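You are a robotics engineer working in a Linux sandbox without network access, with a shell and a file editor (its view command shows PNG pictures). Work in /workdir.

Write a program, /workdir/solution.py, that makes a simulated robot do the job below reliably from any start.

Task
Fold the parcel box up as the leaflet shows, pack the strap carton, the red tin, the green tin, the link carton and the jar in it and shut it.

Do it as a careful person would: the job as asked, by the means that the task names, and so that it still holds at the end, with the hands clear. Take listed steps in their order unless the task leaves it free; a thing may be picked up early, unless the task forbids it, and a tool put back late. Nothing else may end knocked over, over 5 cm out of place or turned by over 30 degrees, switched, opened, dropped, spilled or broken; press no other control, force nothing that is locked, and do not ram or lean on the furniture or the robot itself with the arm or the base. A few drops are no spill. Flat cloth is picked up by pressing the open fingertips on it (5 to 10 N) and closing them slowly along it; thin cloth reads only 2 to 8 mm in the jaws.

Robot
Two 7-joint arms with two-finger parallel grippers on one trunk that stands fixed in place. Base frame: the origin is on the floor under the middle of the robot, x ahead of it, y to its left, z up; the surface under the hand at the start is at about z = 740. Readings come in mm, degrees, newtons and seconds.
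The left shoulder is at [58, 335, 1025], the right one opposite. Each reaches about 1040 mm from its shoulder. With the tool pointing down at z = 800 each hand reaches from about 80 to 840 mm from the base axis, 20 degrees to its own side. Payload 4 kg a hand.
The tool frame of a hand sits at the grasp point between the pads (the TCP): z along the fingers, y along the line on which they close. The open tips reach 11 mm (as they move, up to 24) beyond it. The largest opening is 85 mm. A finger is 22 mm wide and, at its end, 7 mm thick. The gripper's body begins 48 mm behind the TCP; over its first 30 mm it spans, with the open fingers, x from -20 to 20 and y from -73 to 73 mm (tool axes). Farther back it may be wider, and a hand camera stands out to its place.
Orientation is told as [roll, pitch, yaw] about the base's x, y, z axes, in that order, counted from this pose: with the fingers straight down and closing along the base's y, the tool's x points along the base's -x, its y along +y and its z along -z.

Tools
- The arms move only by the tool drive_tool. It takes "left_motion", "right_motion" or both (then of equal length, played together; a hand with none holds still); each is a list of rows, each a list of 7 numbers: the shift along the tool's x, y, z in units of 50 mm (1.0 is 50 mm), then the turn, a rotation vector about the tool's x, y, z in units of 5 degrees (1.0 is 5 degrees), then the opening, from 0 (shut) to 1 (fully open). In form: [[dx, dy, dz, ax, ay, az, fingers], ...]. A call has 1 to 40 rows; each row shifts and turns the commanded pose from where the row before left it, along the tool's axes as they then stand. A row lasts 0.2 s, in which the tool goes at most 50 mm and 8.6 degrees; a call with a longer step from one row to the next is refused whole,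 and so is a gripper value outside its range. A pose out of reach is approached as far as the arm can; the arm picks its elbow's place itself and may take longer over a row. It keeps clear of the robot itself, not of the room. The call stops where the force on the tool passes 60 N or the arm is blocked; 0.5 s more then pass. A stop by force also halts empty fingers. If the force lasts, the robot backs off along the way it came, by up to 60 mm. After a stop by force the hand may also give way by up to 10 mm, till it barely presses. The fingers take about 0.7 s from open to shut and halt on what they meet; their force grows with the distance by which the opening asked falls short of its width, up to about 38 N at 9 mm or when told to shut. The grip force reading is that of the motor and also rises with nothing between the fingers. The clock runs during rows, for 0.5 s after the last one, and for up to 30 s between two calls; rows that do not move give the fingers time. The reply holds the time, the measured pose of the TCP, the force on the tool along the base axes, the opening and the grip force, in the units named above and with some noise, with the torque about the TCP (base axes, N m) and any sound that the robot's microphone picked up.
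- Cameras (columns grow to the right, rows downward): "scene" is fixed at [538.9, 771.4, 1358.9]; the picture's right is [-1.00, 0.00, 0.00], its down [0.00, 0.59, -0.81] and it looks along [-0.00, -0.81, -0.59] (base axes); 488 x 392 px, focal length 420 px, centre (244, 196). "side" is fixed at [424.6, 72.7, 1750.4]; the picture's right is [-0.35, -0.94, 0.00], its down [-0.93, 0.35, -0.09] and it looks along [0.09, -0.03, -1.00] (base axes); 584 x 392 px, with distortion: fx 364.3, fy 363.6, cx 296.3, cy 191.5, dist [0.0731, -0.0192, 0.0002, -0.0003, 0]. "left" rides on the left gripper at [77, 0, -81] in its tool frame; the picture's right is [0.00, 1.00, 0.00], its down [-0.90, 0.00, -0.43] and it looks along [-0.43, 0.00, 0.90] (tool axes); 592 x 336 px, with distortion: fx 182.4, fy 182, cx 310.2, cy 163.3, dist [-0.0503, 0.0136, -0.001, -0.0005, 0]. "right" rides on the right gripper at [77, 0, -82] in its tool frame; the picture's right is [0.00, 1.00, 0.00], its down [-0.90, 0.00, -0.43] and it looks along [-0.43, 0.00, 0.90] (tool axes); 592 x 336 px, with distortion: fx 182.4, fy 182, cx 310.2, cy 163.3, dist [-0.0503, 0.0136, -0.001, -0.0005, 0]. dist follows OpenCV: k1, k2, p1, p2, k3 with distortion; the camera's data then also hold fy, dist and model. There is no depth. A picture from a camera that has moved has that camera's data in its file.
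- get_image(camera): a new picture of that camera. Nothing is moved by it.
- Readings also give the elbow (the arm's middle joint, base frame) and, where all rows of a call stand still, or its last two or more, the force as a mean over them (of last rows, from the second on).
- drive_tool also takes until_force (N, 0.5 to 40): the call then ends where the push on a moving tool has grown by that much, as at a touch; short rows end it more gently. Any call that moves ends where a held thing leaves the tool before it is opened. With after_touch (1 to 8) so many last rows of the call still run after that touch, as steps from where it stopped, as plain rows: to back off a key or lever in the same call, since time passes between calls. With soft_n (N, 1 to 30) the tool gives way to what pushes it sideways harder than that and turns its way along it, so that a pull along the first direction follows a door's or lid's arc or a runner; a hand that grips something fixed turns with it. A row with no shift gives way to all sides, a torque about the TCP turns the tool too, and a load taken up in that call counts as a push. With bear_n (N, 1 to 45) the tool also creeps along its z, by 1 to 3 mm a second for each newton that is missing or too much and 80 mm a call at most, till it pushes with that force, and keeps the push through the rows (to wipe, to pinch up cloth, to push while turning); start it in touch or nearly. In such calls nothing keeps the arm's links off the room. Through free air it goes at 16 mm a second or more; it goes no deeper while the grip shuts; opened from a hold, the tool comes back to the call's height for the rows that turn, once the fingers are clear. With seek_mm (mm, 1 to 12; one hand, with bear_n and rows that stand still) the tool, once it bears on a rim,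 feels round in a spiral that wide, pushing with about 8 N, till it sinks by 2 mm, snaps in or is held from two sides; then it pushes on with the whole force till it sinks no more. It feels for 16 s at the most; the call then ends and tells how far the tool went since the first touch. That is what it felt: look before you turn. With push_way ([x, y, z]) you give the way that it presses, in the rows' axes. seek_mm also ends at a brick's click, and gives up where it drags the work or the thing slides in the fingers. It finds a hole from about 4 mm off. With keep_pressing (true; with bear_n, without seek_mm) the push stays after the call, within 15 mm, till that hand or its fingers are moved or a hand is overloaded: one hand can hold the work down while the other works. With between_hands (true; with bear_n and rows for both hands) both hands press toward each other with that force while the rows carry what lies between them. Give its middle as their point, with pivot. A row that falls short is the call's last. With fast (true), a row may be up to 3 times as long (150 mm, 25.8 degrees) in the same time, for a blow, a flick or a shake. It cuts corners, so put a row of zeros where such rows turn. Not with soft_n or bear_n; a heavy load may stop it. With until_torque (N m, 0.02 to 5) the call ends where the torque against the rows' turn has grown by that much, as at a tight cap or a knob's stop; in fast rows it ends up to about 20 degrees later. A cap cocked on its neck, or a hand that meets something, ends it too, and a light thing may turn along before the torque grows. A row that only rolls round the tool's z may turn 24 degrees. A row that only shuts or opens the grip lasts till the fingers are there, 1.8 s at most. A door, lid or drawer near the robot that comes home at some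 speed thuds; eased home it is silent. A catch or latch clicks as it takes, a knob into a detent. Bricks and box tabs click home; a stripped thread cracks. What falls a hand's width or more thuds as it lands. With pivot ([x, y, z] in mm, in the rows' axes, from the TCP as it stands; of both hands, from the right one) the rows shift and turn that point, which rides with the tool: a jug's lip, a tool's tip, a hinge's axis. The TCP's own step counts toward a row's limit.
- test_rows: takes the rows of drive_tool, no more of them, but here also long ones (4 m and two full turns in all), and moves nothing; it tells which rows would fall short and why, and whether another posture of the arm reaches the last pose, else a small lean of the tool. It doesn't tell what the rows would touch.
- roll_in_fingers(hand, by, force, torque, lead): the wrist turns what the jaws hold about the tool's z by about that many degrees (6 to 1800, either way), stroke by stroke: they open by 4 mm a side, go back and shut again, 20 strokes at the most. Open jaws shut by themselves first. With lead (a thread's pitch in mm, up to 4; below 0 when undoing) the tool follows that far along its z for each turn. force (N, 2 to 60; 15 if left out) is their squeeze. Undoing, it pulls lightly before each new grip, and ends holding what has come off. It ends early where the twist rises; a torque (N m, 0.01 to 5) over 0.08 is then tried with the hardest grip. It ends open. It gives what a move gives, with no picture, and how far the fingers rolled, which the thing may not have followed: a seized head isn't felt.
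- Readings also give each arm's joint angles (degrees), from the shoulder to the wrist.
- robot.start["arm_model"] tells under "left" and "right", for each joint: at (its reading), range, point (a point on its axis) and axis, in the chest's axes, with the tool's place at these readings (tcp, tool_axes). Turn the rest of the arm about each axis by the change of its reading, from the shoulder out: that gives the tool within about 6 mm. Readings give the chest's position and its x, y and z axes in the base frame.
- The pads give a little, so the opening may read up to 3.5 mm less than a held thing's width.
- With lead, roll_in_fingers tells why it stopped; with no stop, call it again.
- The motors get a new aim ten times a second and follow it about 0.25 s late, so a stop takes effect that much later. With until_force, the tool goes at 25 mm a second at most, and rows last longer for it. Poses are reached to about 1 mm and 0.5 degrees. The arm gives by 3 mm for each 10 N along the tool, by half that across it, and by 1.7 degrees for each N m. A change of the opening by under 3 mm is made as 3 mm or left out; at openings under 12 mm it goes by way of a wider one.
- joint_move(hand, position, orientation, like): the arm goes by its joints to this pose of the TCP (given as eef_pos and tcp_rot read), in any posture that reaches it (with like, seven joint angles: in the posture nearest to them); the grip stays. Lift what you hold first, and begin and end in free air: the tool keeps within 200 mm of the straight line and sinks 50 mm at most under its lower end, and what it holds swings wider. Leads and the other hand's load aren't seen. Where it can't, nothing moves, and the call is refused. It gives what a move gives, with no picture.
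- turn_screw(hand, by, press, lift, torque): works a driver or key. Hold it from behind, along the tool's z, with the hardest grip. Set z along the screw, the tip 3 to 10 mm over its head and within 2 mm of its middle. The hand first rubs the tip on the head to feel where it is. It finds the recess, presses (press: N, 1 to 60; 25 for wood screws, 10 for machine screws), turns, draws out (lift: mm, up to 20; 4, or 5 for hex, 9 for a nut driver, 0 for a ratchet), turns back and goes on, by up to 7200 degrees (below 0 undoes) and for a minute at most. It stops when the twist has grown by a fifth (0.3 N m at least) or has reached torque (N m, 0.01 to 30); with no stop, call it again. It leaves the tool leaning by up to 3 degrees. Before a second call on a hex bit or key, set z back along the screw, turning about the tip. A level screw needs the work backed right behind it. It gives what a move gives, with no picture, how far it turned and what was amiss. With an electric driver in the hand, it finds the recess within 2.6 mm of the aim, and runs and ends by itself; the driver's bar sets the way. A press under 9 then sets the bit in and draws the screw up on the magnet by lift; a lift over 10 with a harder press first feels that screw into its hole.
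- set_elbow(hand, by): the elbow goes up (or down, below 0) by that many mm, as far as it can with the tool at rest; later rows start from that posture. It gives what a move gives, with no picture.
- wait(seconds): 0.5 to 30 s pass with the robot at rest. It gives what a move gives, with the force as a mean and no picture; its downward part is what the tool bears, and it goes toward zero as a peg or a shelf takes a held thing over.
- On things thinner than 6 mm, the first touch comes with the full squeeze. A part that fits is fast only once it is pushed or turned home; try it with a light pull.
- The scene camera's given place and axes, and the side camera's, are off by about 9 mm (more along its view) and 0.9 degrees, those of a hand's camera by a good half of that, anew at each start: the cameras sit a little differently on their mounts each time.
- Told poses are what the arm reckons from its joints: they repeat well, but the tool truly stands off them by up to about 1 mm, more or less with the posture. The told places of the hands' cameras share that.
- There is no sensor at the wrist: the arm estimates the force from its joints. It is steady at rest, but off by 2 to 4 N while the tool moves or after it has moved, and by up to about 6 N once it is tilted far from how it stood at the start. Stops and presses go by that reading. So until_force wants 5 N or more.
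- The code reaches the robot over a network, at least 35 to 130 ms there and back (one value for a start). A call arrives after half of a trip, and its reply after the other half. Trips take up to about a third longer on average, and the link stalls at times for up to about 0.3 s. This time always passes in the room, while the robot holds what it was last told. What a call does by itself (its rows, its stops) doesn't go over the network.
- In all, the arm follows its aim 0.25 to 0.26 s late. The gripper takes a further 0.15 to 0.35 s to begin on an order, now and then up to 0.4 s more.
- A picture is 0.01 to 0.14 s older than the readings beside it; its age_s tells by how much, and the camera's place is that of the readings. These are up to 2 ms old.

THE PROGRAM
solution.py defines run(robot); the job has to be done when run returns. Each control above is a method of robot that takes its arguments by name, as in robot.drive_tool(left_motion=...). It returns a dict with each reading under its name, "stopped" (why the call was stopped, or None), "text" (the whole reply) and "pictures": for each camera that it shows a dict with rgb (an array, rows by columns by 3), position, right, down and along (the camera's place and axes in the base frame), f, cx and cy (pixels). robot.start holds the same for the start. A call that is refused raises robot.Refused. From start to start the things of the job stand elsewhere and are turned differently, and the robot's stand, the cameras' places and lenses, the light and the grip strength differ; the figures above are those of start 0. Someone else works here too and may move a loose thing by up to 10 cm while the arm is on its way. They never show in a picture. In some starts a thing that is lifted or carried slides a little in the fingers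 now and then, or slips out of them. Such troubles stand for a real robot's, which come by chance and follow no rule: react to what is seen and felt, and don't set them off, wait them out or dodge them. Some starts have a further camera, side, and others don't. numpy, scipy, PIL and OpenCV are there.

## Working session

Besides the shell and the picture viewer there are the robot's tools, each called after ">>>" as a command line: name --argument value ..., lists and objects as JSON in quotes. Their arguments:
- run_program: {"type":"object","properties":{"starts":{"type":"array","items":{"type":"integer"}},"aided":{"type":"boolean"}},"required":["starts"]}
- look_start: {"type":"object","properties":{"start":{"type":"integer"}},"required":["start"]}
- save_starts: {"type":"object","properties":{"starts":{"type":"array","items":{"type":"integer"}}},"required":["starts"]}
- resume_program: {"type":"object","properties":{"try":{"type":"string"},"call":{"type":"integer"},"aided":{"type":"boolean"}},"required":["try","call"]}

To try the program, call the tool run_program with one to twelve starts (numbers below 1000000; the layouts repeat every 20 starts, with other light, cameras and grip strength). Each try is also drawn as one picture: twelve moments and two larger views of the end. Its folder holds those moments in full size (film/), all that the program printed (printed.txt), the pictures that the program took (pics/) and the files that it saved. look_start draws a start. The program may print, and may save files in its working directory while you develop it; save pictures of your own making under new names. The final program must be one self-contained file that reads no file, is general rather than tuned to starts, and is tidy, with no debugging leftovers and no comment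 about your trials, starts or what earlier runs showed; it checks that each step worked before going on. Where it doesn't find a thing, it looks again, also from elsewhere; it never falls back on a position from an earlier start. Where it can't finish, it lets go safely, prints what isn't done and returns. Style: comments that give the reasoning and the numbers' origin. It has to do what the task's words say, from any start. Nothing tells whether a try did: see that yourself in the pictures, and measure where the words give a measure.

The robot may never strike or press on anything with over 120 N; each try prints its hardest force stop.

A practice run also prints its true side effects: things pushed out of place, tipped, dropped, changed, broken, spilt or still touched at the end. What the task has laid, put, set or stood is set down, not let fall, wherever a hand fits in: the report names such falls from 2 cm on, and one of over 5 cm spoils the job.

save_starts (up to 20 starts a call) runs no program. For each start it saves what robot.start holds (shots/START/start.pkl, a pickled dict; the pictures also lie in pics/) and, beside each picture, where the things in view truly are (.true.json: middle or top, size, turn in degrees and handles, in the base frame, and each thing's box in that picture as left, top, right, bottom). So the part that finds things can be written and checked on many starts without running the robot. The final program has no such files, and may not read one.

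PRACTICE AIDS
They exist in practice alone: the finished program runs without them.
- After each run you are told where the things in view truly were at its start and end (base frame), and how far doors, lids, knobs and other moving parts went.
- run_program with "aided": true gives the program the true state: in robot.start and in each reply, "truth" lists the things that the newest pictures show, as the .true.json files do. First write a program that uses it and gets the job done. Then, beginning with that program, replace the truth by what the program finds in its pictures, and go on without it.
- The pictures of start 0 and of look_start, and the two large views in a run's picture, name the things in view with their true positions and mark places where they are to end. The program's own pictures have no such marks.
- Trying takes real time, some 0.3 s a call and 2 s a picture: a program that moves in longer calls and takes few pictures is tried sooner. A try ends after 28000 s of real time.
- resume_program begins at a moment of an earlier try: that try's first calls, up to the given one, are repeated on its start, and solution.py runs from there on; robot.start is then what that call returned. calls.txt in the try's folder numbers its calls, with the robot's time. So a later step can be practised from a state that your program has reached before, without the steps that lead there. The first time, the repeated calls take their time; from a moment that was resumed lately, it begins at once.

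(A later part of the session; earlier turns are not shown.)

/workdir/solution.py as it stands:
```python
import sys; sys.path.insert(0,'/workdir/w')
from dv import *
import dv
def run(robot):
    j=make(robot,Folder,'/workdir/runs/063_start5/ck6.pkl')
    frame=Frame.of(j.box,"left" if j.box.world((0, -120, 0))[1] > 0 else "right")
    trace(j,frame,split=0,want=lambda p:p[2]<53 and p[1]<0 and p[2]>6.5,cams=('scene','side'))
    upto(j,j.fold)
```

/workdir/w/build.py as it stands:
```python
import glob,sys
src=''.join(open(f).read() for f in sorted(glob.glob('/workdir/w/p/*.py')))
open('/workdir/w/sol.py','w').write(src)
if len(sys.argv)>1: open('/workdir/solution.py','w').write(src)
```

```bash
cd /workdir/w; wc -l p/*.py dv.py build.py; cat p/a_model.py
```

```text
  147 p/a_model.py
  227 p/b_vision.py
  131 p/c_rig.py
  190 p/d_job.py
  391 p/e_fold.py
   91 dv.py
    4 build.py
 1181 total
"""Fold the parcel box, pack the five things and shut the lid.

One hand holds the light card down while the other bends a panel with its shut fingertips.
The hand cameras are calibrated on the flat blank; after that a model of the card, fitted to
its outline against the table, tells where the box is and how far each crease stands.
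Units: mm, degrees, newtons.
"""
import re

import cv2
import numpy as np
from scipy.ndimage import map_coordinates
from scipy.spatial.transform import Rotation

X, Y, Z = np.eye(3)
HANDS = ("left", "right")
OTHER = {"left": "right", "right": "left"}
SIGN = {"left": 1, "right": -1}          # the sign of y on a hand's own side


class Hitch(Exception):
    """A step did not go as it should."""


def sind(a):
    return np.sin(np.radians(a))


def cosd(a):
    return np.cos(np.radians(a))


def wrap(a):
    return (a + 180.0) % 360.0 - 180.0


def heading(v):
    return float(np.degrees(np.arctan2(v[1], v[0])))


def level(a):
    """The horizontal unit vector of a heading."""
    return np.array([cosd(a), sind(a), 0.0])


def turned(axis, a):
    return Rotation.from_rotvec(np.radians(a) * np.asarray(axis, float)).as_matrix()


# ---------------------------------------------------------------------------------------------
# The card. Box frame: origin under the middle of the base, x along the long side, y toward the
# lid. The figures are the blank's cutting pattern, as measured in hand camera pictures.
# ---------------------------------------------------------------------------------------------
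CARD = 3.0                               # thickness; the creases lie at half of it
WALL = 43.0                              # from crease to edge or crease, for all four walls
SIDE_X, EAR_Y, BASE_Y = 106.5, 65.7, 69.0
WING_X, FLAP_Y, TUCK = 102.0, 240.0, 35.0    # TUCK: the depth of the wings and the flap
LID = FLAP_Y - BASE_Y - WALL
FRONT_EDGE = -159.7


def _pattern():
    """name: (parent, a point of its crease, the way from the crease to its edge, outline)."""
    def whole(half):
        return half + [(-x, y) for x, y in half[::-1]]
    cut = {
        "base": (None, (0, 0), (0, 1), whole([(SIDE_X, -BASE_Y), (SIDE_X, BASE_Y)])),
        "front": ("base", (0, -BASE_Y), (0, -1), whole([(108, -112), (108, -BASE_Y)])),
        "top": ("front", (0, -112), (0, -1), whole([(104, -119), (104, -112)])),
        "inner": ("top", (0, -119), (0, -1), whole([(100.7, FRONT_EDGE), (103.7, -119)])),
        "back": ("base", (0, BASE_Y), (0, 1), whole([(SIDE_X, BASE_Y), (SIDE_X, 112)])),
        "lid": ("back", (0, 112), (0, 1), whole([(WING_X, 112), (WING_X, FLAP_Y)])),
        "flap": ("lid", (0, FLAP_Y), (0, 1), whole([(96.5, FLAP_Y), (85.5, 275.3)])),
    }
    for s in (-1, 1):
        for name, parent, crease, way, outline in (
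            ("side", "base", (SIDE_X, 0), (1, 0), [(SIDE_X, -66), (149.5, -66), (149.5, 66), (SIDE_X, 66)]),
            ("front ear", ("side", s), (0, -EAR_Y), (0, -1),
             [(110, -66), (147.7, -66), (147.7, -100.5), (138, -120.8), (110, -120.8)]),
            ("back ear", ("side", s), (0, EAR_Y), (0, 1),
             [(110, 66), (147.7, 66), (147.7, 97), (137.5, 116.5), (110, 116.5)]),
            ("wing", "lid", (WING_X, 0), (1, 0),
             [(WING_X, 119), (108, 120.2), (113.8, 123.4), (123.3, 132.8), (130.5, 143.5), (137, 158),
              (137, 221), (WING_X, 235)]),
            ("tab", "inner", (0, 0), (0, -1), [(41, FRONT_EDGE), (76, FRONT_EDGE), (76, -162.7), (41, -162.7)]),
        ):
            cut[name, s] = (parent, (s * crease[0], crease[1]), (s * way[0], way[1]),
                            [(s * x, y) for x, y in outline])
    return cut


PATTERN = _pattern()


def _rim():
    """Points every 5 mm along all outlines: their panel, place and the edge's direction."""
    panel, place, along = [], [], []
    for i, (_, _, _, outline) in enumerate(PATTERN.values()):
        for a, b in zip(np.array(outline, float), np.roll(outline, -1, 0)):
            length = np.linalg.norm(b - a)
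            for t in np.arange(3.5, length - 3, 5.0):
                panel.append(i)
                place.append([*(a + (b - a) * t / length), 0])
                along.append([*(b - a) / length, 0])
    return np.array(panel), np.array(place), np.array(along)


RIM_PANEL, RIM_PLACE, RIM_ALONG = _rim()


class Box:
    """Where the card lies, and the angle of each crease (0 is flat, 90 is square)."""

    def __init__(self, origin, yaw, angles=()):
        self.origin, self.yaw, self.angles = np.array(origin, float), float(yaw), dict(angles)

    def but(self, angles=(), shift=(0, 0), turn=0.0):
        return Box(self.origin + [*shift[:2], 0], self.yaw + turn, {**self.angles, **dict(angles)})

    def world(self, point):
        return self.origin + np.asarray(point, float) @ turned(Z, self.yaw).T

    def local(self, point):
        return (np.asarray(point, float) - self.origin) @ turned(Z, self.yaw)

    def panels(self):
        """For each panel the turn and shift that take its flat place to its true one."""
        placed = {None: (turned(Z, self.yaw), self.origin)}
        for name, (parent, crease, way, _) in PATTERN.items():
            R, t = placed[parent]
            # The three creases of the rolled front spring back about alike, so one angle serves them.
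            if angle := self.angles.get("front" if name in ("top", "inner") else name):
                fold = turned((way[1], -way[0], 0), angle)
                pivot = np.array([*crease, CARD / 2])
                R, t = R @ fold, t + R @ (pivot - fold @ pivot)
            placed[name] = (R, t)
        return [placed[name] for name in PATTERN]

    def solids(self):
        """The corners of each panel, on both of its faces."""
        return [np.array([(x, y, z) for x, y in outline for z in (0, CARD)]) @ R.T + t
                for (R, t), (_, _, _, outline) in zip(self.panels(), PATTERN.values())]

    def carry(self, panel, flat, shift=1):
        """Points of the flat blank, each on its panel, in the base frame (directions: shift=0)."""
        R, t = (np.array(part) for part in zip(*self.panels()))
        return np.einsum("nij,nj->ni", R[panel], flat) + shift * t[panel]
```

```bash
cd /workdir/w; cat p/b_vision.py p/c_rig.py
```

```text
# ---------------------------------------------------------------------------------------------
# Pictures. Everything is compared on the table's plane: a picture is laid onto it, and a model
# is cast onto it from the camera's place like a shadow.
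# ---------------------------------------------------------------------------------------------
class Grid:
    """A square of cells on the table; rows run along x and columns along y."""

    def __init__(self, centre, half, cell):
        self.cell, self.size = cell, int(2 * half / cell) + 1
        self.corner = np.array([centre[0] - half, centre[1] - half])
        self.z = centre[2]

    def points(self):
        steps = np.arange(self.size) * self.cell
        x, y = np.meshgrid(self.corner[0] + steps, self.corner[1] + steps, indexing="ij")
        return np.stack([x, y, np.full_like(x, self.z)], -1)

    def place(self, row, column):
        return np.array([*(self.corner + self.cell * np.array([row, column])), self.z])

    def read(self, layer, points, outside=0.0):
        index = (np.asarray(points)[..., :2] - self.corner) / self.cell
        return map_coordinates(layer, np.moveaxis(index, -1, 0), order=1, cval=outside, output=float)

    def draw(self, shapes):
        """The union of the convex hulls of sets of points."""
        layer = np.zeros((self.size, self.size), np.uint8)
        for shape in shapes:
            corners = np.round((shape[:, 1::-1] - self.corner[::-1]) * 16 / self.cell).astype(np.int32)
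            cv2.fillConvexPoly(layer, cv2.convexHull(corners), 1, shift=4)
        return layer


def cast(points, eye, z):
    """Where the rays from the eye through the points meet the plane at height z."""
    rays = points - eye
    return eye + rays * ((z - eye[2]) / np.minimum(rays[..., 2:], -1.0))


def peak(values, low, high):
    """The commonest value between two bounds."""
    counts, edges = np.histogram(values, np.arange(low, high, 0.02))
    return edges[np.argmax(np.convolve(counts, [1, 2, 3, 2, 1], "same"))] + 0.01


class View:
    """A picture and its camera. mount: how a hand's camera truly sits, as a shift and a turn."""

    def __init__(self, picture, table, mount=None, edge=None):
        self.told = np.array(picture["position"], float)
        self.told_axes = np.array([picture[k] for k in ("right", "down", "along")], float).T
        self.focal = np.array([picture["f"], picture.get("fy", picture["f"])], float)
        self.centre = np.array([picture["cx"], picture["cy"]], float)
        self.dist = np.array(picture.get("dist", np.zeros(5)), float)
        self.table, self.edge, self.mount = table, edge, np.zeros(6) if mount is None else mount
        # Colours as log ratios: a colour cast then only shifts them, and shade hardly does.
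        red, green, blue = np.moveaxis(np.log(cv2.GaussianBlur(
            np.asarray(picture["rgb"], np.float32), (0, 0), 0.6) + 6), -1, 0)
        self.light = (red + green + blue) / 3
        warmth, tint = red - blue, green - (red + blue) / 2
        lit = self.light > np.log(45)
        # The table is the bluest large area, and the card is 0.6 to 1.1 warmer than that.
        bluest = np.percentile(warmth[lit], 2)
        cool = peak(warmth[lit], bluest - 0.05, bluest + 0.2)
        on_table = lit & (np.abs(warmth - cool) < 0.08)
        span = peak(warmth[lit] - cool, 0.52, 1.3) if np.mean(warmth[lit] > cool + 0.52) > 0.03 else 0.68
        self.warmth = (warmth - cool) / span        # table 0, white and grey about 0.4, card 1
        self.tint = (tint - np.median(tint[on_table])) / span
        self.light -= np.median(self.light[on_table])
        if mount is not None:
            # The shut fingers and their links fill a wedge at the bottom of a hand's picture.
            down, across = (np.indices(red.shape).T - self.centre[::-1]).T / self.focal[0]
            self.warmth[down > 0.1 + 0.6 * np.maximum(np.abs(across) - 0.1, 0)] = np.nan

    def camera(self, mount=None):
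        mount = self.mount if mount is None else mount
        return self.told + self.told_axes @ mount[:3], self.told_axes @ turned(mount[3:], 1.0)

    @property
    def eye(self):
        return self.camera()[0]

    def pixels(self, points):
        eye, axes = self.camera()
        ray = (points - eye) @ axes
        x, y = np.moveaxis(ray[..., :2] / np.maximum(ray[..., 2:], 1e-3), -1, 0)
        k1, k2, p1, p2, k3 = self.dist
        r = np.minimum(x * x + y * y, 5.0)          # the lens formula holds only about the picture
        gain = 1 + r * (k1 + r * (k2 + r * k3))
        bent = np.stack([x * gain + 2 * p1 * x * y + p2 * (r + 2 * x * x),
                         y * gain + p1 * (r + 2 * y * y) + 2 * p2 * x * y], -1)
        return np.clip(bent * self.focal + self.centre, -1e4, 1e4)

    def colours(self, points):
        """Warmth, tint and light at points of the room; NaN outside the picture."""
        uv = self.pixels(points).astype(np.float32)
        return [cv2.remap(layer.astype(np.float32), uv[..., 0], uv[..., 1], cv2.INTER_LINEAR,
                          borderValue=np.nan) for layer in (self.warmth, self.tint, self.light)]

    def kinds(self, points):
        """Two masks: where card shows, and where bare table does. Dark things are neither."""
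        warmth, tint, light = self.colours(points)
        card = (warmth > 0.68) & (warmth < 2.1) & (np.abs(tint) < 0.3) & (light > -1.1)
        if self.edge is not None:                    # the floor has nearly the card's colour
            card &= points[..., 0] > self.edge(points[..., 1])
        bare = (warmth < 0.24) & (np.abs(tint) < 0.14) & (light > -0.8) & (light < 0.6)
        return card, bare

    def evidence(self, grid):
        card, bare = self.kinds(grid.points())
        return card.astype(np.float32) - bare

    def shadow(self, solids, grid):
        eye = self.eye
        return grid.draw([cast(solid, eye, grid.z) for solid in solids])


def search(views, box, yaws, half):
    """The best place for the box's outline within a square, over a list of turns."""
    area, best = Grid(box.origin, half + 320, 4.0), (-np.inf, box)
    stamp = Grid(box.origin, 320, 4.0)
    seen = [view.evidence(area) for view in views]
    for turn in yaws:
        solids = box.but(turn=turn).solids()
        score = 0
        for view, evidence in zip(views, seen):
            inside = view.shadow(solids, stamp)
            # Card inside the outline counts, and so does bare table in a band around it.
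            band = cv2.dilate(inside, np.ones((9, 9), np.uint8))
            score = score + cv2.matchTemplate(evidence, 2.0 * inside.astype(np.float32) - band, cv2.TM_CCORR)
        cell = np.unravel_index(np.argmax(score), score.shape)
        if score[cell] > best[0]:
            best = (score[cell], box.but(shift=np.array(cell) * 4.0 - half, turn=turn))
    return best[1]


def scan(views, box, name, angles):
    """The box with that angle of one crease which explains the pictures best.

    Where they tell nothing, the angle that was expected wins: each degree off it costs half a cell.
    """
    grid = Grid(box.world((0, 55, 0)), 330, 1.5)
    seen = [view.evidence(grid) for view in views]
    tries = [box.but({name: float(a)}) for a in angles]
    scores = [sum((evidence * view.shadow(solids, grid)).sum() for view, evidence in zip(views, seen))
              for solids in (option.solids() for option in tries)]
    return tries[int(np.argmax(scores - 0.5 * np.abs(angles - box.angles.get(name, 0))))]


def edge_matches(view, box):
    """Pairs the box's outline with the card's edge in a picture.

    Gives the panels and flat places of the outline's points, the outward normals, the rays (in
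    the camera's axes) on which the edge was seen, the size of a pixel there, and how many points
    had a clear view but no edge.
    """
    eye, axes = view.camera()
    grid = Grid(box.world((0, 55, 0)), 400, 1.0)
    inside = view.shadow(box.solids(), grid)
    low, high = (cast(box.carry(RIM_PANEL, RIM_PLACE + Z * z), eye, grid.z) for z in (0, CARD))
    along = cast(box.carry(RIM_PANEL, RIM_PLACE + RIM_ALONG), eye, grid.z) - low
    normal = np.cross(along, Z) / np.maximum(np.linalg.norm(along, axis=1, keepdims=True), 1e-6)
    normal *= np.where(grid.read(inside, low + 5 * normal) > grid.read(inside, low - 5 * normal), -1, 1)[:, None]
    upper = np.sum((high - low) * normal, 1) > 0
    point = np.where(upper[:, None], high, low)
    keep = np.linalg.norm(along, axis=1) > 0.5
    for offset, wanted in ((-8, 1), (-3, 1), (2, 0), (5, 0), (9, 0)):
        keep &= np.abs(grid.read(inside, point + offset * normal) - wanted) < 0.3
    pixel = 1 / np.maximum(np.linalg.norm(view.pixels(point + normal) - view.pixels(point), axis=1), 1e-3)
    index = np.flatnonzero(keep & (pixel < 4))
    if not len(index):
        return None
    offsets = np.linspace(-10, 10, 41)
    across = point[index, None] + offsets[:, None] * normal[index, None]
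    card, bare = view.kinds(across)
    warmth = np.nan_to_num(view.colours(across)[0])
    found = card[:, :4].all(1) & bare[:, -4:].all(1) & ((card | bare).sum(1) > 41 - 8 * pixel[index] - 3)
    missed = int(np.sum(card.all(1) | bare.all(1)))
    step = np.clip(np.argmax(warmth < 0.5, 1), 1, None)
    before, after = (warmth[np.arange(len(index)), k] for k in (step - 1, step))
    offset = offsets[step - 1] + 0.5 * (before - 0.5) / np.maximum(before - after, 1e-6)
    index, offset = index[found], offset[found]
    rays = (point[index] + offset[:, None] * normal[index] - eye) @ axes
    flat = RIM_PLACE[index] + Z * CARD * upper[index, None]
    return RIM_PANEL[index], flat, normal[index], rays, pixel[index], missed


def fit(views, box, slack=(), calibrate=False):
    """Fits the box's outline to the card's edges. Gives the box and the share of edge that agrees.

    slack names the creases that may move, each with how far (a standard deviation). With
    calibrate the views' mounts are fitted too, in place.
    """
    slack = dict(slack)
    mounts = list({id(view.mount): view.mount for view in views}.values()) if calibrate else []
    # The mounts are told to about 5 mm and 0.5 degrees.
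    spread = np.array([30, 30, 10, *slack.values(), *[5, 5, 5, 0.5, 0.5, 0.5] * len(mounts)], float)
    guess = np.concatenate([np.zeros(3 + len(slack)), *mounts])

    def unpack(v):
        angles = {name: box.angles.get(name, 0) + d for name, d in zip(slack, v[3:])}
        return box.but(angles, v[:2], v[2]), dict(zip(map(id, mounts), v[3 + len(slack):].reshape(-1, 6)))

    def errors(v, pairs):
        model, sits = unpack(v)
        parts = []
        for view, (panel, flat, normal, rays, pixel, _) in pairs:
            eye, axes = view.camera(sits.get(id(view.mount)))
            gap = cast(eye + rays @ axes.T, eye, view.table) - cast(model.carry(panel, flat), eye, view.table)
            parts.append(np.sum(gap * normal, 1) / pixel)
        return np.concatenate(parts)

    for width in (3.0, 1.5, 0.8, 0.6):              # pixels; errors beyond it count less and less
        pairs = [(view, match) for view in views if (match := edge_matches(view, unpack(guess)[0]))]
        if sum(len(match[0]) for _, match in pairs) < 30:
            return box, 0.0
        for _ in range(2):
            error = errors(guess, pairs)
            slope = np.stack([(errors(guess + 0.01 * d, pairs) - error) / 0.01 for d in np.eye(len(guess))], 1)
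            weighted = slope.T / (1 + (error / width) ** 2)
            guess = guess - np.linalg.solve(weighted @ slope + np.diag(spread ** -2), weighted @ error + guess / spread ** 2)
        for mount in mounts:
            mount[:] = unpack(guess)[1][id(mount)]
    error = errors(guess, pairs)
    return unpack(guess)[0], np.sum(np.abs(error) < 1.5) / (len(error) + sum(match[5] for _, match in pairs))


# ---------------------------------------------------------------------------------------------
# The arms.
# ---------------------------------------------------------------------------------------------
DOWN = np.diag([-1.0, 1.0, -1.0])        # the tool's axes at roll, pitch and yaw 0
STROKE = 85.3                            # the jaws' largest opening
CAMERA_OUT, CAMERA_UP = 77.0, 105.0      # the hand camera, from the shut fingertips
WRIST = 309.5                            # from the TCP back to the wrist, by the arm model
NEAREST, FARTHEST = 262.0, 712.0         # shoulder to wrist; the elbow's ends are at 243 and 735


def tip_length(gap):
    """How far the fingertips lie beyond the TCP: they swing on links, from 24 mm shut to 11 open."""
    return 24.1 - 0.535 * (65.9 - np.sqrt(66.6 ** 2 - (9.6 + gap / 2) ** 2))


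class Pose:
    """A hand by the middle of its fingertips, the heading of its camera, its lean and its gap.

    lean is a horizontal vector: the way in which the tool's top leans, and by how many degrees.
    """

    def __init__(self, tip, camera, lean=(0, 0, 0), gap=0.0):
        self.tip, self.camera, self.gap = np.array(tip, float), float(camera), float(gap)
        self.lean = np.array([lean[0], lean[1], 0.0])
        self.axes = turned(np.cross(Z, self.lean), 1.0) @ turned(Z, camera + 180) @ DOWN
        self.tcp = self.tip - self.axes[:, 2] * tip_length(self.gap)

    @classmethod
    def of(cls, tcp, axes, gap):
        up = -axes[:, 2]
        lean = level(heading(up)) * np.degrees(np.arccos(np.clip(up[2], -1, 1)))
        camera = heading(turned(np.cross(Z, lean), -1.0) @ axes[:, 0])
        return cls(tcp - up * tip_length(gap), camera, lean, gap)

    def but(self, shift=(0, 0, 0), z=None, **changes):
        tip = self.tip + shift
        if z is not None:
            tip[2] = z
        return Pose(**{"tip": tip, "camera": self.camera, "lean": self.lean, "gap": self.gap, **changes})

    @property
    def wrist(self):
        return self.tcp - self.axes[:, 2] * WRIST


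class Rig:
    """Turns way points into rows. It keeps the commanded poses, since rows count from those."""

    def __init__(self, robot):
        self.robot, self.last, self.clicks = robot, robot.start, 0
        chest, axes = np.array(self.last["chest position"]), np.array(self.last["chest axes"])
        self.shoulder = {h: chest + np.array(self.last["arm_model"][h]["point"][1]) @ axes for h in HANDS}
        self.aim = {h: self.pose(h, min(self.gap(h), STROKE)) for h in HANDS}

    def gap(self, hand):
        return max(float(self.last[hand + "_finger_gap"]), 0.0)

    def pose(self, hand, gap=None):
        """The measured pose, with the tips where they are at the given gap (else the one asked)."""
        axes = Rotation.from_euler("xyz", self.last[hand + "_tcp_rot"], degrees=True).as_matrix() @ DOWN
        return Pose.of(np.array(self.last[hand + "_eef_pos"], float), axes, self.aim[hand].gap if gap is None else gap)

    def lag(self, hand):
        """How far the hand stands off its commanded pose: a finer sense of touch than the force."""
        return self.pose(hand).tip - self.aim[hand].tip

    def force(self, hand):
        return np.array(self.last.get(hand + "_mean force", self.last[hand + "_ft_force"]), float)

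    def span(self, hand, pose):
        return float(np.linalg.norm(pose.wrist - self.shoulder[hand]))

    def wait(self, seconds):
        self.last = self.robot.wait(seconds=seconds)

    def move(self, hand, *way, step=40.0, still=0, laden=False, **options):
        """Takes a hand through way points, in rows of at most step mm and 8 degrees.

        A stop or a pose out of reach raises Hitch, except for a stop that the options ask for.
        """
        rows, ends, now = [], [], self.aim[hand]
        for goal in way:
            turn = Rotation.from_matrix(now.axes.T @ goal.axes).as_rotvec(degrees=True)
            count = int(max(np.linalg.norm(goal.tcp - now.tcp) / step, np.linalg.norm(turn) / 8)) + 1
            for k in range(count):
                shift = (goal.tcp - now.tcp) @ now.axes @ turned(turn, k / count) / count
                rows.append([*map(float, shift / 50), *map(float, turn / count / 5),
                             float(np.clip(goal.gap / STROKE, 0, 1))])
            ends.append(len(rows))
            now = goal
        rows += [[0.0] * 6 + rows[-1][6:]] * still
        for first in range(0, len(rows), 40):
            part = rows[first:first + 40]
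            self.last = self.robot.drive_tool(**{hand + "_motion": part}, **options)
            text = self.last["text"]
            self.clicks += text.count("click")
            stop = self.last["stopped"] or ("out of reach" in text and "a pose is out of reach")
            if not stop:
                continue
            # The robot then counts on from where the hand is; so it does for the other, if it names it.
            row = min(int(found[1]), len(part)) if (found := re.search(r"stopped in row (\d+)", text)) else len(part)
            self.aim[hand] = self.pose(hand, part[row - 1][6] * STROKE)
            if OTHER[hand] + " hand" in stop:
                self.aim[OTHER[hand]] = self.pose(OTHER[hand])
            if "until_force" in options and "as much as was asked" in stop:
                return
            if laden or "left the tool" not in stop:
                raise Hitch(stop)
            # Card that had spread the fingers was taken for a load; the move just goes on.
            rest = [goal for goal, end in zip(way, ends) if end >= first + row] or way[-1:]
            return self.move(hand, *rest, step=step, still=still, **options)
        self.aim[hand] = now

    def route(self, hand, goal, height):
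        """Way points up to a height, then over to above the goal.

        The wrist's roll ends where the camera would face the arm's own elbow, so the hand turns
        the way round that doesn't pass there.
        """
        start = self.aim[hand]
        roll = -SIGN[hand] * self.last[hand + "_joint angles"][6]
        arm = [heading(pose.wrist - self.shoulder[hand]) - 8 * SIGN[hand] for pose in (start, goal)]
        first = arm[0] + roll + wrap(start.camera - arm[0] - roll)
        last = arm[1] + wrap(goal.camera - arm[1])
        start, goal = start.but(z=max(start.tip[2], height)), goal.but(z=max(goal.tip[2], height))
        count = int(abs(last - first) / 60) + 1
        return [start] + [Pose(start.tip + (goal.tip - start.tip) * t, first + (last - first) * t,
                               start.lean + (goal.lean - start.lean) * t, goal.gap)
                          for t in np.arange(1, count + 1) / count]
```

```bash
cd /workdir/w; cat p/d_job.py; cat dv.py; cat build.py; cat lg
```

```text
# ---------------------------------------------------------------------------------------------
# Finding the box.
# ---------------------------------------------------------------------------------------------
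TABLE = 740.0                            # as the task tells it; a touch checks it
TRIES = 4
SIDES = (-1, 1)


class Frame:
    """The box's axes as one hand sees them: x is mirrored, if need be, to point to that hand's side."""

    def __init__(self, box, side):
        self.box, self.side = box, side
        self.hand = "left" if side * sind(box.yaw) > 0 else "right"
        self.other = OTHER[self.hand]
        self.ahead = 90 if sind(box.yaw) < 0 else 270      # the heading that leads away from the robot

    @classmethod
    def of(cls, box, hand):
        return cls(box, 1 if SIGN[hand] * sind(box.yaw) > 0 else -1)

    def way(self, angle):
        """The heading in the base frame of a heading in this one."""
        return self.box.yaw + (angle if self.side > 0 else 180 - angle)

    def point(self, x, y, z=0.0):
        return self.box.world((self.side * x, y, z))

    def local(self, point):
        return self.box.local(point) * [self.side, 1, 1]

    def pose(self, x, y, z, camera, *leans, gap=0.0):
        """leans: pairs of degrees and the heading toward which the tool's top leans."""
        lean = sum((tilt * level(self.way(toward)) for tilt, toward in leans), np.zeros(3))
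        return Pose(self.point(x, y, z), self.way(camera), lean, gap)


class Room:
    """The table's near edge, and how far each place on the table is from anything but the box."""

    def __init__(self, views, box):
        self.grid = Grid((560, 0, box.origin[2]), 560, 4.0)
        points = self.grid.points()
        bare, own = np.zeros((2, self.grid.size, self.grid.size), bool)
        for view in views:
            card, table = view.kinds(points)
            bare |= table
            own |= cv2.dilate(view.shadow(box.solids(), self.grid) & card, np.ones((3, 3), np.uint8)) > 0
        own |= self.grid.draw(box.solids()) > 0
        # The near edge: a line through the first bare cells of most columns.
        solid = cv2.morphologyEx(bare.astype(np.uint8), cv2.MORPH_OPEN, np.ones((5, 5), np.uint8))
        columns = np.flatnonzero(solid.any(0) & (np.abs(points[0, :, 1]) < 450))
        first = points[solid.argmax(0)[columns], columns, :2]
        half = len(first) // 2
        slope = np.median((first[-half:, 0] - first[:half, 0]) / (first[-half:, 1] - first[:half, 1]))
        self.edge = np.poly1d([slope, np.percentile(first[:, 0] - slope * first[:, 1], 35)])
        taken = ~bare & ~own & (self.inside(points) > 8)
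        self.taken = cv2.morphologyEx(taken.astype(np.uint8), cv2.MORPH_OPEN, np.ones((3, 3), np.uint8))
        self.distance = cv2.distanceTransform(1 - self.taken, cv2.DIST_L2, 5) * self.grid.cell

    def inside(self, points):
        """How far points lie beyond the near edge."""
        return points[..., 0] - self.edge(points[..., 1])

    def clearance(self, points):
        return self.grid.read(self.distance, np.atleast_2d(points))


class Eyes:
    """Moves the hands through free air, takes pictures with them and keeps track of the box."""

    def __init__(self, rig):
        self.rig, self.table = rig, TABLE
        self.mounts = {h: np.zeros(6) for h in HANDS}
        self.box = self.room = None
        self.doubts = {}                             # creases under work, with the range they may be in
        self.ceiling = 110.0                         # fingertips at this height clear the whole box

    def travel(self, hand, goal, height=None, **options):
        """Through free air to a pose. The arm's error there is taken out for the moves that follow."""
        way = self.rig.route(hand, goal, self.table + (self.ceiling if height is None else height))
        self.rig.move(hand, *way, goal, still=1, **options)
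        error = np.linalg.norm(self.rig.lag(hand))
        if error > 3 and np.linalg.norm(self.rig.force(hand)) > 10:
            raise Hitch("something is in the hand's way")
        if error > 1.2:
            self.rig.aim[hand] = self.rig.pose(hand)
            self.rig.move(hand, goal, **options)

    def lift(self, hand):
        """Lets go of any card and takes the hand off the work along its fingers, so that it drags nothing."""
        if self.rig.aim[hand].tip[2] < self.table + self.ceiling - 1:
            here = self.rig.pose(hand)
            if self.rig.gap(hand) > here.gap + 1.5:
                here = here.but(gap=min(self.rig.gap(hand) + 22, STROKE))
                self.rig.move(hand, here, still=4)
            self.rig.move(hand, here.but(-15 * here.axes[:, 2]), step=8)

    def withdraw(self, hand):
        """Parks a hand at its own side, out of the other's way and view."""
        goal = Pose((340, 470 * SIGN[hand], self.table + 230), 0)
        if np.linalg.norm(self.rig.aim[hand].tip - goal.tip) > 20:
            self.lift(hand)
            self.rig.move(hand, *self.rig.route(hand, goal, self.table + self.ceiling), goal)

    def picture(self, hand):
        picture = self.rig.robot.get_image(camera=hand)["pictures"][hand]
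        return View(picture, self.table, self.mounts[hand], self.room and self.room.edge)

    def look(self, hand, spot, camera=0.0, height=320.0):
        """A picture from about above a spot, or from as near to that as the arm gets."""
        # The camera looks 25 degrees toward the fingers, so it stands back a little.
        pose = Pose(np.array([*spot[:2], self.table + height - CAMERA_UP])
                    + level(camera) * (0.22 * height - CAMERA_OUT), camera)
        outward = level(heading(pose.tip - self.rig.shoulder[hand]))
        while self.rig.span(hand, pose) > FARTHEST:
            pose = pose.but(-5 * outward)
        while self.rig.span(hand, pose) < NEAREST + 30:
            pose = pose.but(5 * outward)
        self.rig.move(hand, *self.rig.route(hand, pose, self.table + self.ceiling), pose, still=3)
        return self.picture(hand)                    # the still rows: a picture may be 0.14 s old

    def survey(self):
        """Finds the flat blank, feels for the table and calibrates both hand cameras."""
        views = [View(picture, TABLE) for picture in self.rig.last["pictures"].values()]
        for attempt in range(TRIES):
            self.box = search(views, Box((520, 0, self.table), 0), np.arange(0, 360, 5), 300)
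            near = "left" if self.box.origin[1] > 0 else "right"
            self.withdraw(OTHER[near])
            if not attempt:
                self.feel_table(near)
            views = []
            for hand in (near, OTHER[near]):
                self.mounts[hand][:] = 0
                self.withdraw(OTHER[hand])
                # Views from all round and from two heights tell the mount from the blank's place.
                for camera, height in ((0, 330), (-100, 250), (-170, 330), (80, 280)):
                    views.append(self.look(hand, self.box.world((0, 55, 0)), camera * SIGN[hand], height))
            self.box, share = fit(views, search(views, self.box, np.arange(-6, 7, 2), 40), calibrate=True)
            if share > 0.9:
                self.room = Room(views, self.box)
                return
            views = views[-4:]
        raise Hitch("the blank was not found")

    def feel_table(self, hand):
        above = Pose(self.box.world((0, 0, 30)), 0)
        self.travel(hand, above)
        self.rig.move(hand, above.but(-Z * 55), step=5, until_force=12)
        felt = self.rig.pose(hand).tip[2] - CARD
        self.rig.move(hand, above, step=10, still=3)
        self.rig.aim[hand] = self.rig.pose(hand)     # the stop left the commanded pose a little off
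        if abs(felt - TABLE) > 2.5:                  # the arm's own error is over 1 mm
            self.table = self.box.origin[2] = felt

    def read(self, views):
        """Fits the box to pictures, first near where it was, then wherever it may have been pushed."""
        best = (self.box, 0.0)
        for reach, turns in ((20, np.arange(-6, 7, 3)), (140, np.arange(-40, 41, 5))):
            box = search(views, self.box, turns, reach)
            for _ in range(2):
                box = fit(views, box)[0]
                for name, (low, high) in self.doubts.items():
                    box = scan(views, box, name, np.arange(low, high + 1, 3))
            slack = {name: 4.0 if name in self.doubts else 1.5 for name, angle in box.angles.items() if angle}
            best = max(best, fit(views, box, slack), key=lambda found: found[1])
            if best[1] > 0.85:
                break
        return best

    def locate(self, y=20.0):
        """Brings the box's place and angles up to date, looking again from elsewhere if need be.

        A wall shows against the table only from across the box, so there is a view from each side.
        """
        hand = "left" if self.box.origin[1] > 0 else "right"
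        self.lift(hand)
        self.withdraw(OTHER[hand])
        views = []
        for camera, higher in ((0, 190), (-60, 230), (50, 260)):
            views += [self.look(hand, Frame.of(self.box, hand).point(x, y), camera * SIGN[hand], self.ceiling + higher)
                      for x in (-70, 70)]
            box, share = self.read(views)
            if share > 0.8:
                break
        if share < 0.55:
            raise Hitch("the box was not found")
        self.box = box
"dev wrapper: records pictures and truth, checkpoints, logs"
import sys,pickle,os,traceback,numpy as np
sys.path.insert(0,'/workdir/w')
import sol, dev
from sol import *
np.set_printoptions(precision=1,suppress=True,linewidth=200)
class Spy:
    def __init__(s,robot): s.r=robot; s.start=robot.start; s.Refused=robot.Refused; s.n=0; s.pics=[]; s.T={}; s.note(robot.start); s.job=None
    def note(s,r):
        s.fresh={t['name']:t for t in r.get('truth',[])}; s.T.update(s.fresh)
    def __getattr__(s,k):
        f=getattr(s.r,k)
        def g(**kw):
            s.n+=1; r=f(**kw)
            if k=='get_image':
                s.note(r); j=s.job
                s.pics.append(dict(r['pictures'][kw['camera']],cam=kw['camera'],truth=r.get('truth'),n=s.n,mount=j and j.mounts.get(kw['camera'],np.zeros(6)).copy(),box=j and j.box and j.box.but(),aim=j and dict(j.rig.aim)))
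            else:
                x=[l for l in r['text'].split('\n') if not l.startswith(('time_s','left_','right_','chest','left joints','right joints','stops so far'))]
                if x: log('   TXT',s.n,' / '.join(x)[:230])
            return r
        return g
    def dump(s): pickle.dump(s.pics,open('pics.pkl','wb'))
LOG=[]; HIDE=['back ear']
def log(*a): LOG.append(' '.join(str(x) for x in a)); open('log.txt','w').write('\n'.join(LOG)+'\n')
def short(n): return (n if isinstance(n,str) else ''.join(w[0] for w in n[0].split()).upper()+'-+'[n[1]>0])
def tname(n):
    if isinstance(n,str): return 'parcel box '+{'front':'front wall','top':'wall top','inner':'inner wall','back':'back wall','lid':'lid','flap':'lid flap'}[n]
    return 'parcel box '+('right ' if n[1]>0 else 'left ')+{'wing':'lid wing'}.get(n[0],n[0])
def state(j,spy,only=None):
    b=j.box; t=spy.fresh.get('parcel box'); s=f'box {b.origin[:2]} {b.yaw:.1f}'
    if t: s+=f" err {b.local(t['centre'])[:2]} {wrap(t['yaw']-b.yaw):.1f}"
    for n,a in b.angles.items():
        tr=spy.fresh.get(tname(n))
        if (only and n in only) or (tr and abs(tr['now']-a)>4): s+=f" {short(n)}={a:.0f}({tr['now']:.0f})" if tr else f" {short(n)}={a:.0f}"
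    return s
def make(robot,cls,ck=None):
    spy=Spy(robot); j=cls(Rig(spy)); spy.job=j; j.spy=spy; j.skip=0
    if ck:
        d=pickle.load(open(ck,'rb')); j.__dict__.update(d['job']); j.rig.aim=d['aim']; spy.n=d['n']; j.skip=d['k']
    j.k=0
    read,attempt=j.read,j.attempt
    def read2(views,*a,**k):
        doubts=j.doubts; b,s=read(views,*a,**k); old=j.box; j.box=b; log(f'  pic{len(spy.pics)-1} n{spy.n} share {s:.2f}',state(j,spy,doubts)); j.box=old; return b,s
    def attempt2(what,step,*a):
        j.k+=1
        if j.k<=j.skip: return
        pickle.dump(dict(job={k:v for k,v in j.__dict__.items() if k not in('rig','spy','skip','k') and not callable(v)},aim=j.rig.aim,n=spy.n,k=j.k-1),open(f'ck{j.k}.pkl','wb'))
        log(f'STEP {j.k} call {spy.n} t={j.rig.last["time_s"]:.0f}',what,[x for x in a if not callable(x) and not isinstance(x,list)])
        def step2(*b):
            if b[-1]: log(' RETRY',b[-1])
            try: return step(*b)
            except Hitch as e: log(' HITCH',e,[l.strip() for l in traceback.format_exc().split('\n') if 'sol.py' in l][-4:-1]); raise
        return attempt(what,step2,*a)
    j.read,j.attempt=read2,attempt2
    return j
def guard(j,f):
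    try: f()
    except Hitch as e: log('FAILED',e); print('FAILED',e)
    finally: j.spy.dump()
def peek(j,tag,frame=None,cams=('scene',),hands=HANDS):
    "true angles, box place and forces now"
    T={}
    for c in cams:
        r=j.spy.get_image(camera=c); T.update({t['name']:t for t in r.get('truth',[])})
    b=frame.box if frame else j.box; t=T.get('parcel box'); s=f'  {tag} n{j.spy.n}'
    for h in hands:
        p=j.rig.pose(h).tip; F=j.rig.force(h)@turned(Z,b.yaw); L=b.local(p)
        if frame: L=L*[frame.side,1,1]; F=F*[frame.side,1,1]
        if L[2]<140: s+=f' {h[0]}{L} F{F}'+(f' g{j.rig.gap(h):.1f}' if j.rig.gap(h)>2 else '')
    if t: s+=f" | {b.local(t['centre'])} {wrap(t['yaw']-b.yaw):.1f} t{t['tilt']}"
    for n in PATTERN:
        if n!='base' and n[0]!='tab':
            tr=T.get(tname(n))
            if tr and abs(tr['now'])>1 and n[0] not in HIDE: s+=f" {short(n)}={tr['now']:.0f}"
    log(s)
def trace(j,frame,want=lambda p:p[2]<70,split=3,cams=('scene',),limit=None):
    mv=j.rig.move; n0=j.spy.n
    def move(h,*w,**k):
        if not want(frame.local(w[-1].tip)): return mv(h,*w,**k)
        parts=[[p] for p in w] if len(w)<=split else [w]
        for p in parts:
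            mv(h,*p,**k); peek(j,frame.local(p[-1].tip),frame,cams)
        if limit and j.spy.n>n0+limit: raise SystemExit
    j.rig.move=move
def upto(j,f):
    def stop(*a): raise SystemExit
    j.locate=stop
    try: f()
    except SystemExit: pass
    except Hitch as e: log('HITCH',e)
import glob,sys
src=''.join(open(f).read() for f in sorted(glob.glob('/workdir/w/p/*.py')))
open('/workdir/w/sol.py','w').write(src)
if len(sys.argv)>1: open('/workdir/solution.py','w').write(src)
#!/bin/bash
# last n logs
for d in $(ls -d /workdir/runs/* | tail -${1:-1}); do echo "== $d"; grep -v "held thing left the tool\|changed by as much as was asked" $d/log.txt; done
```

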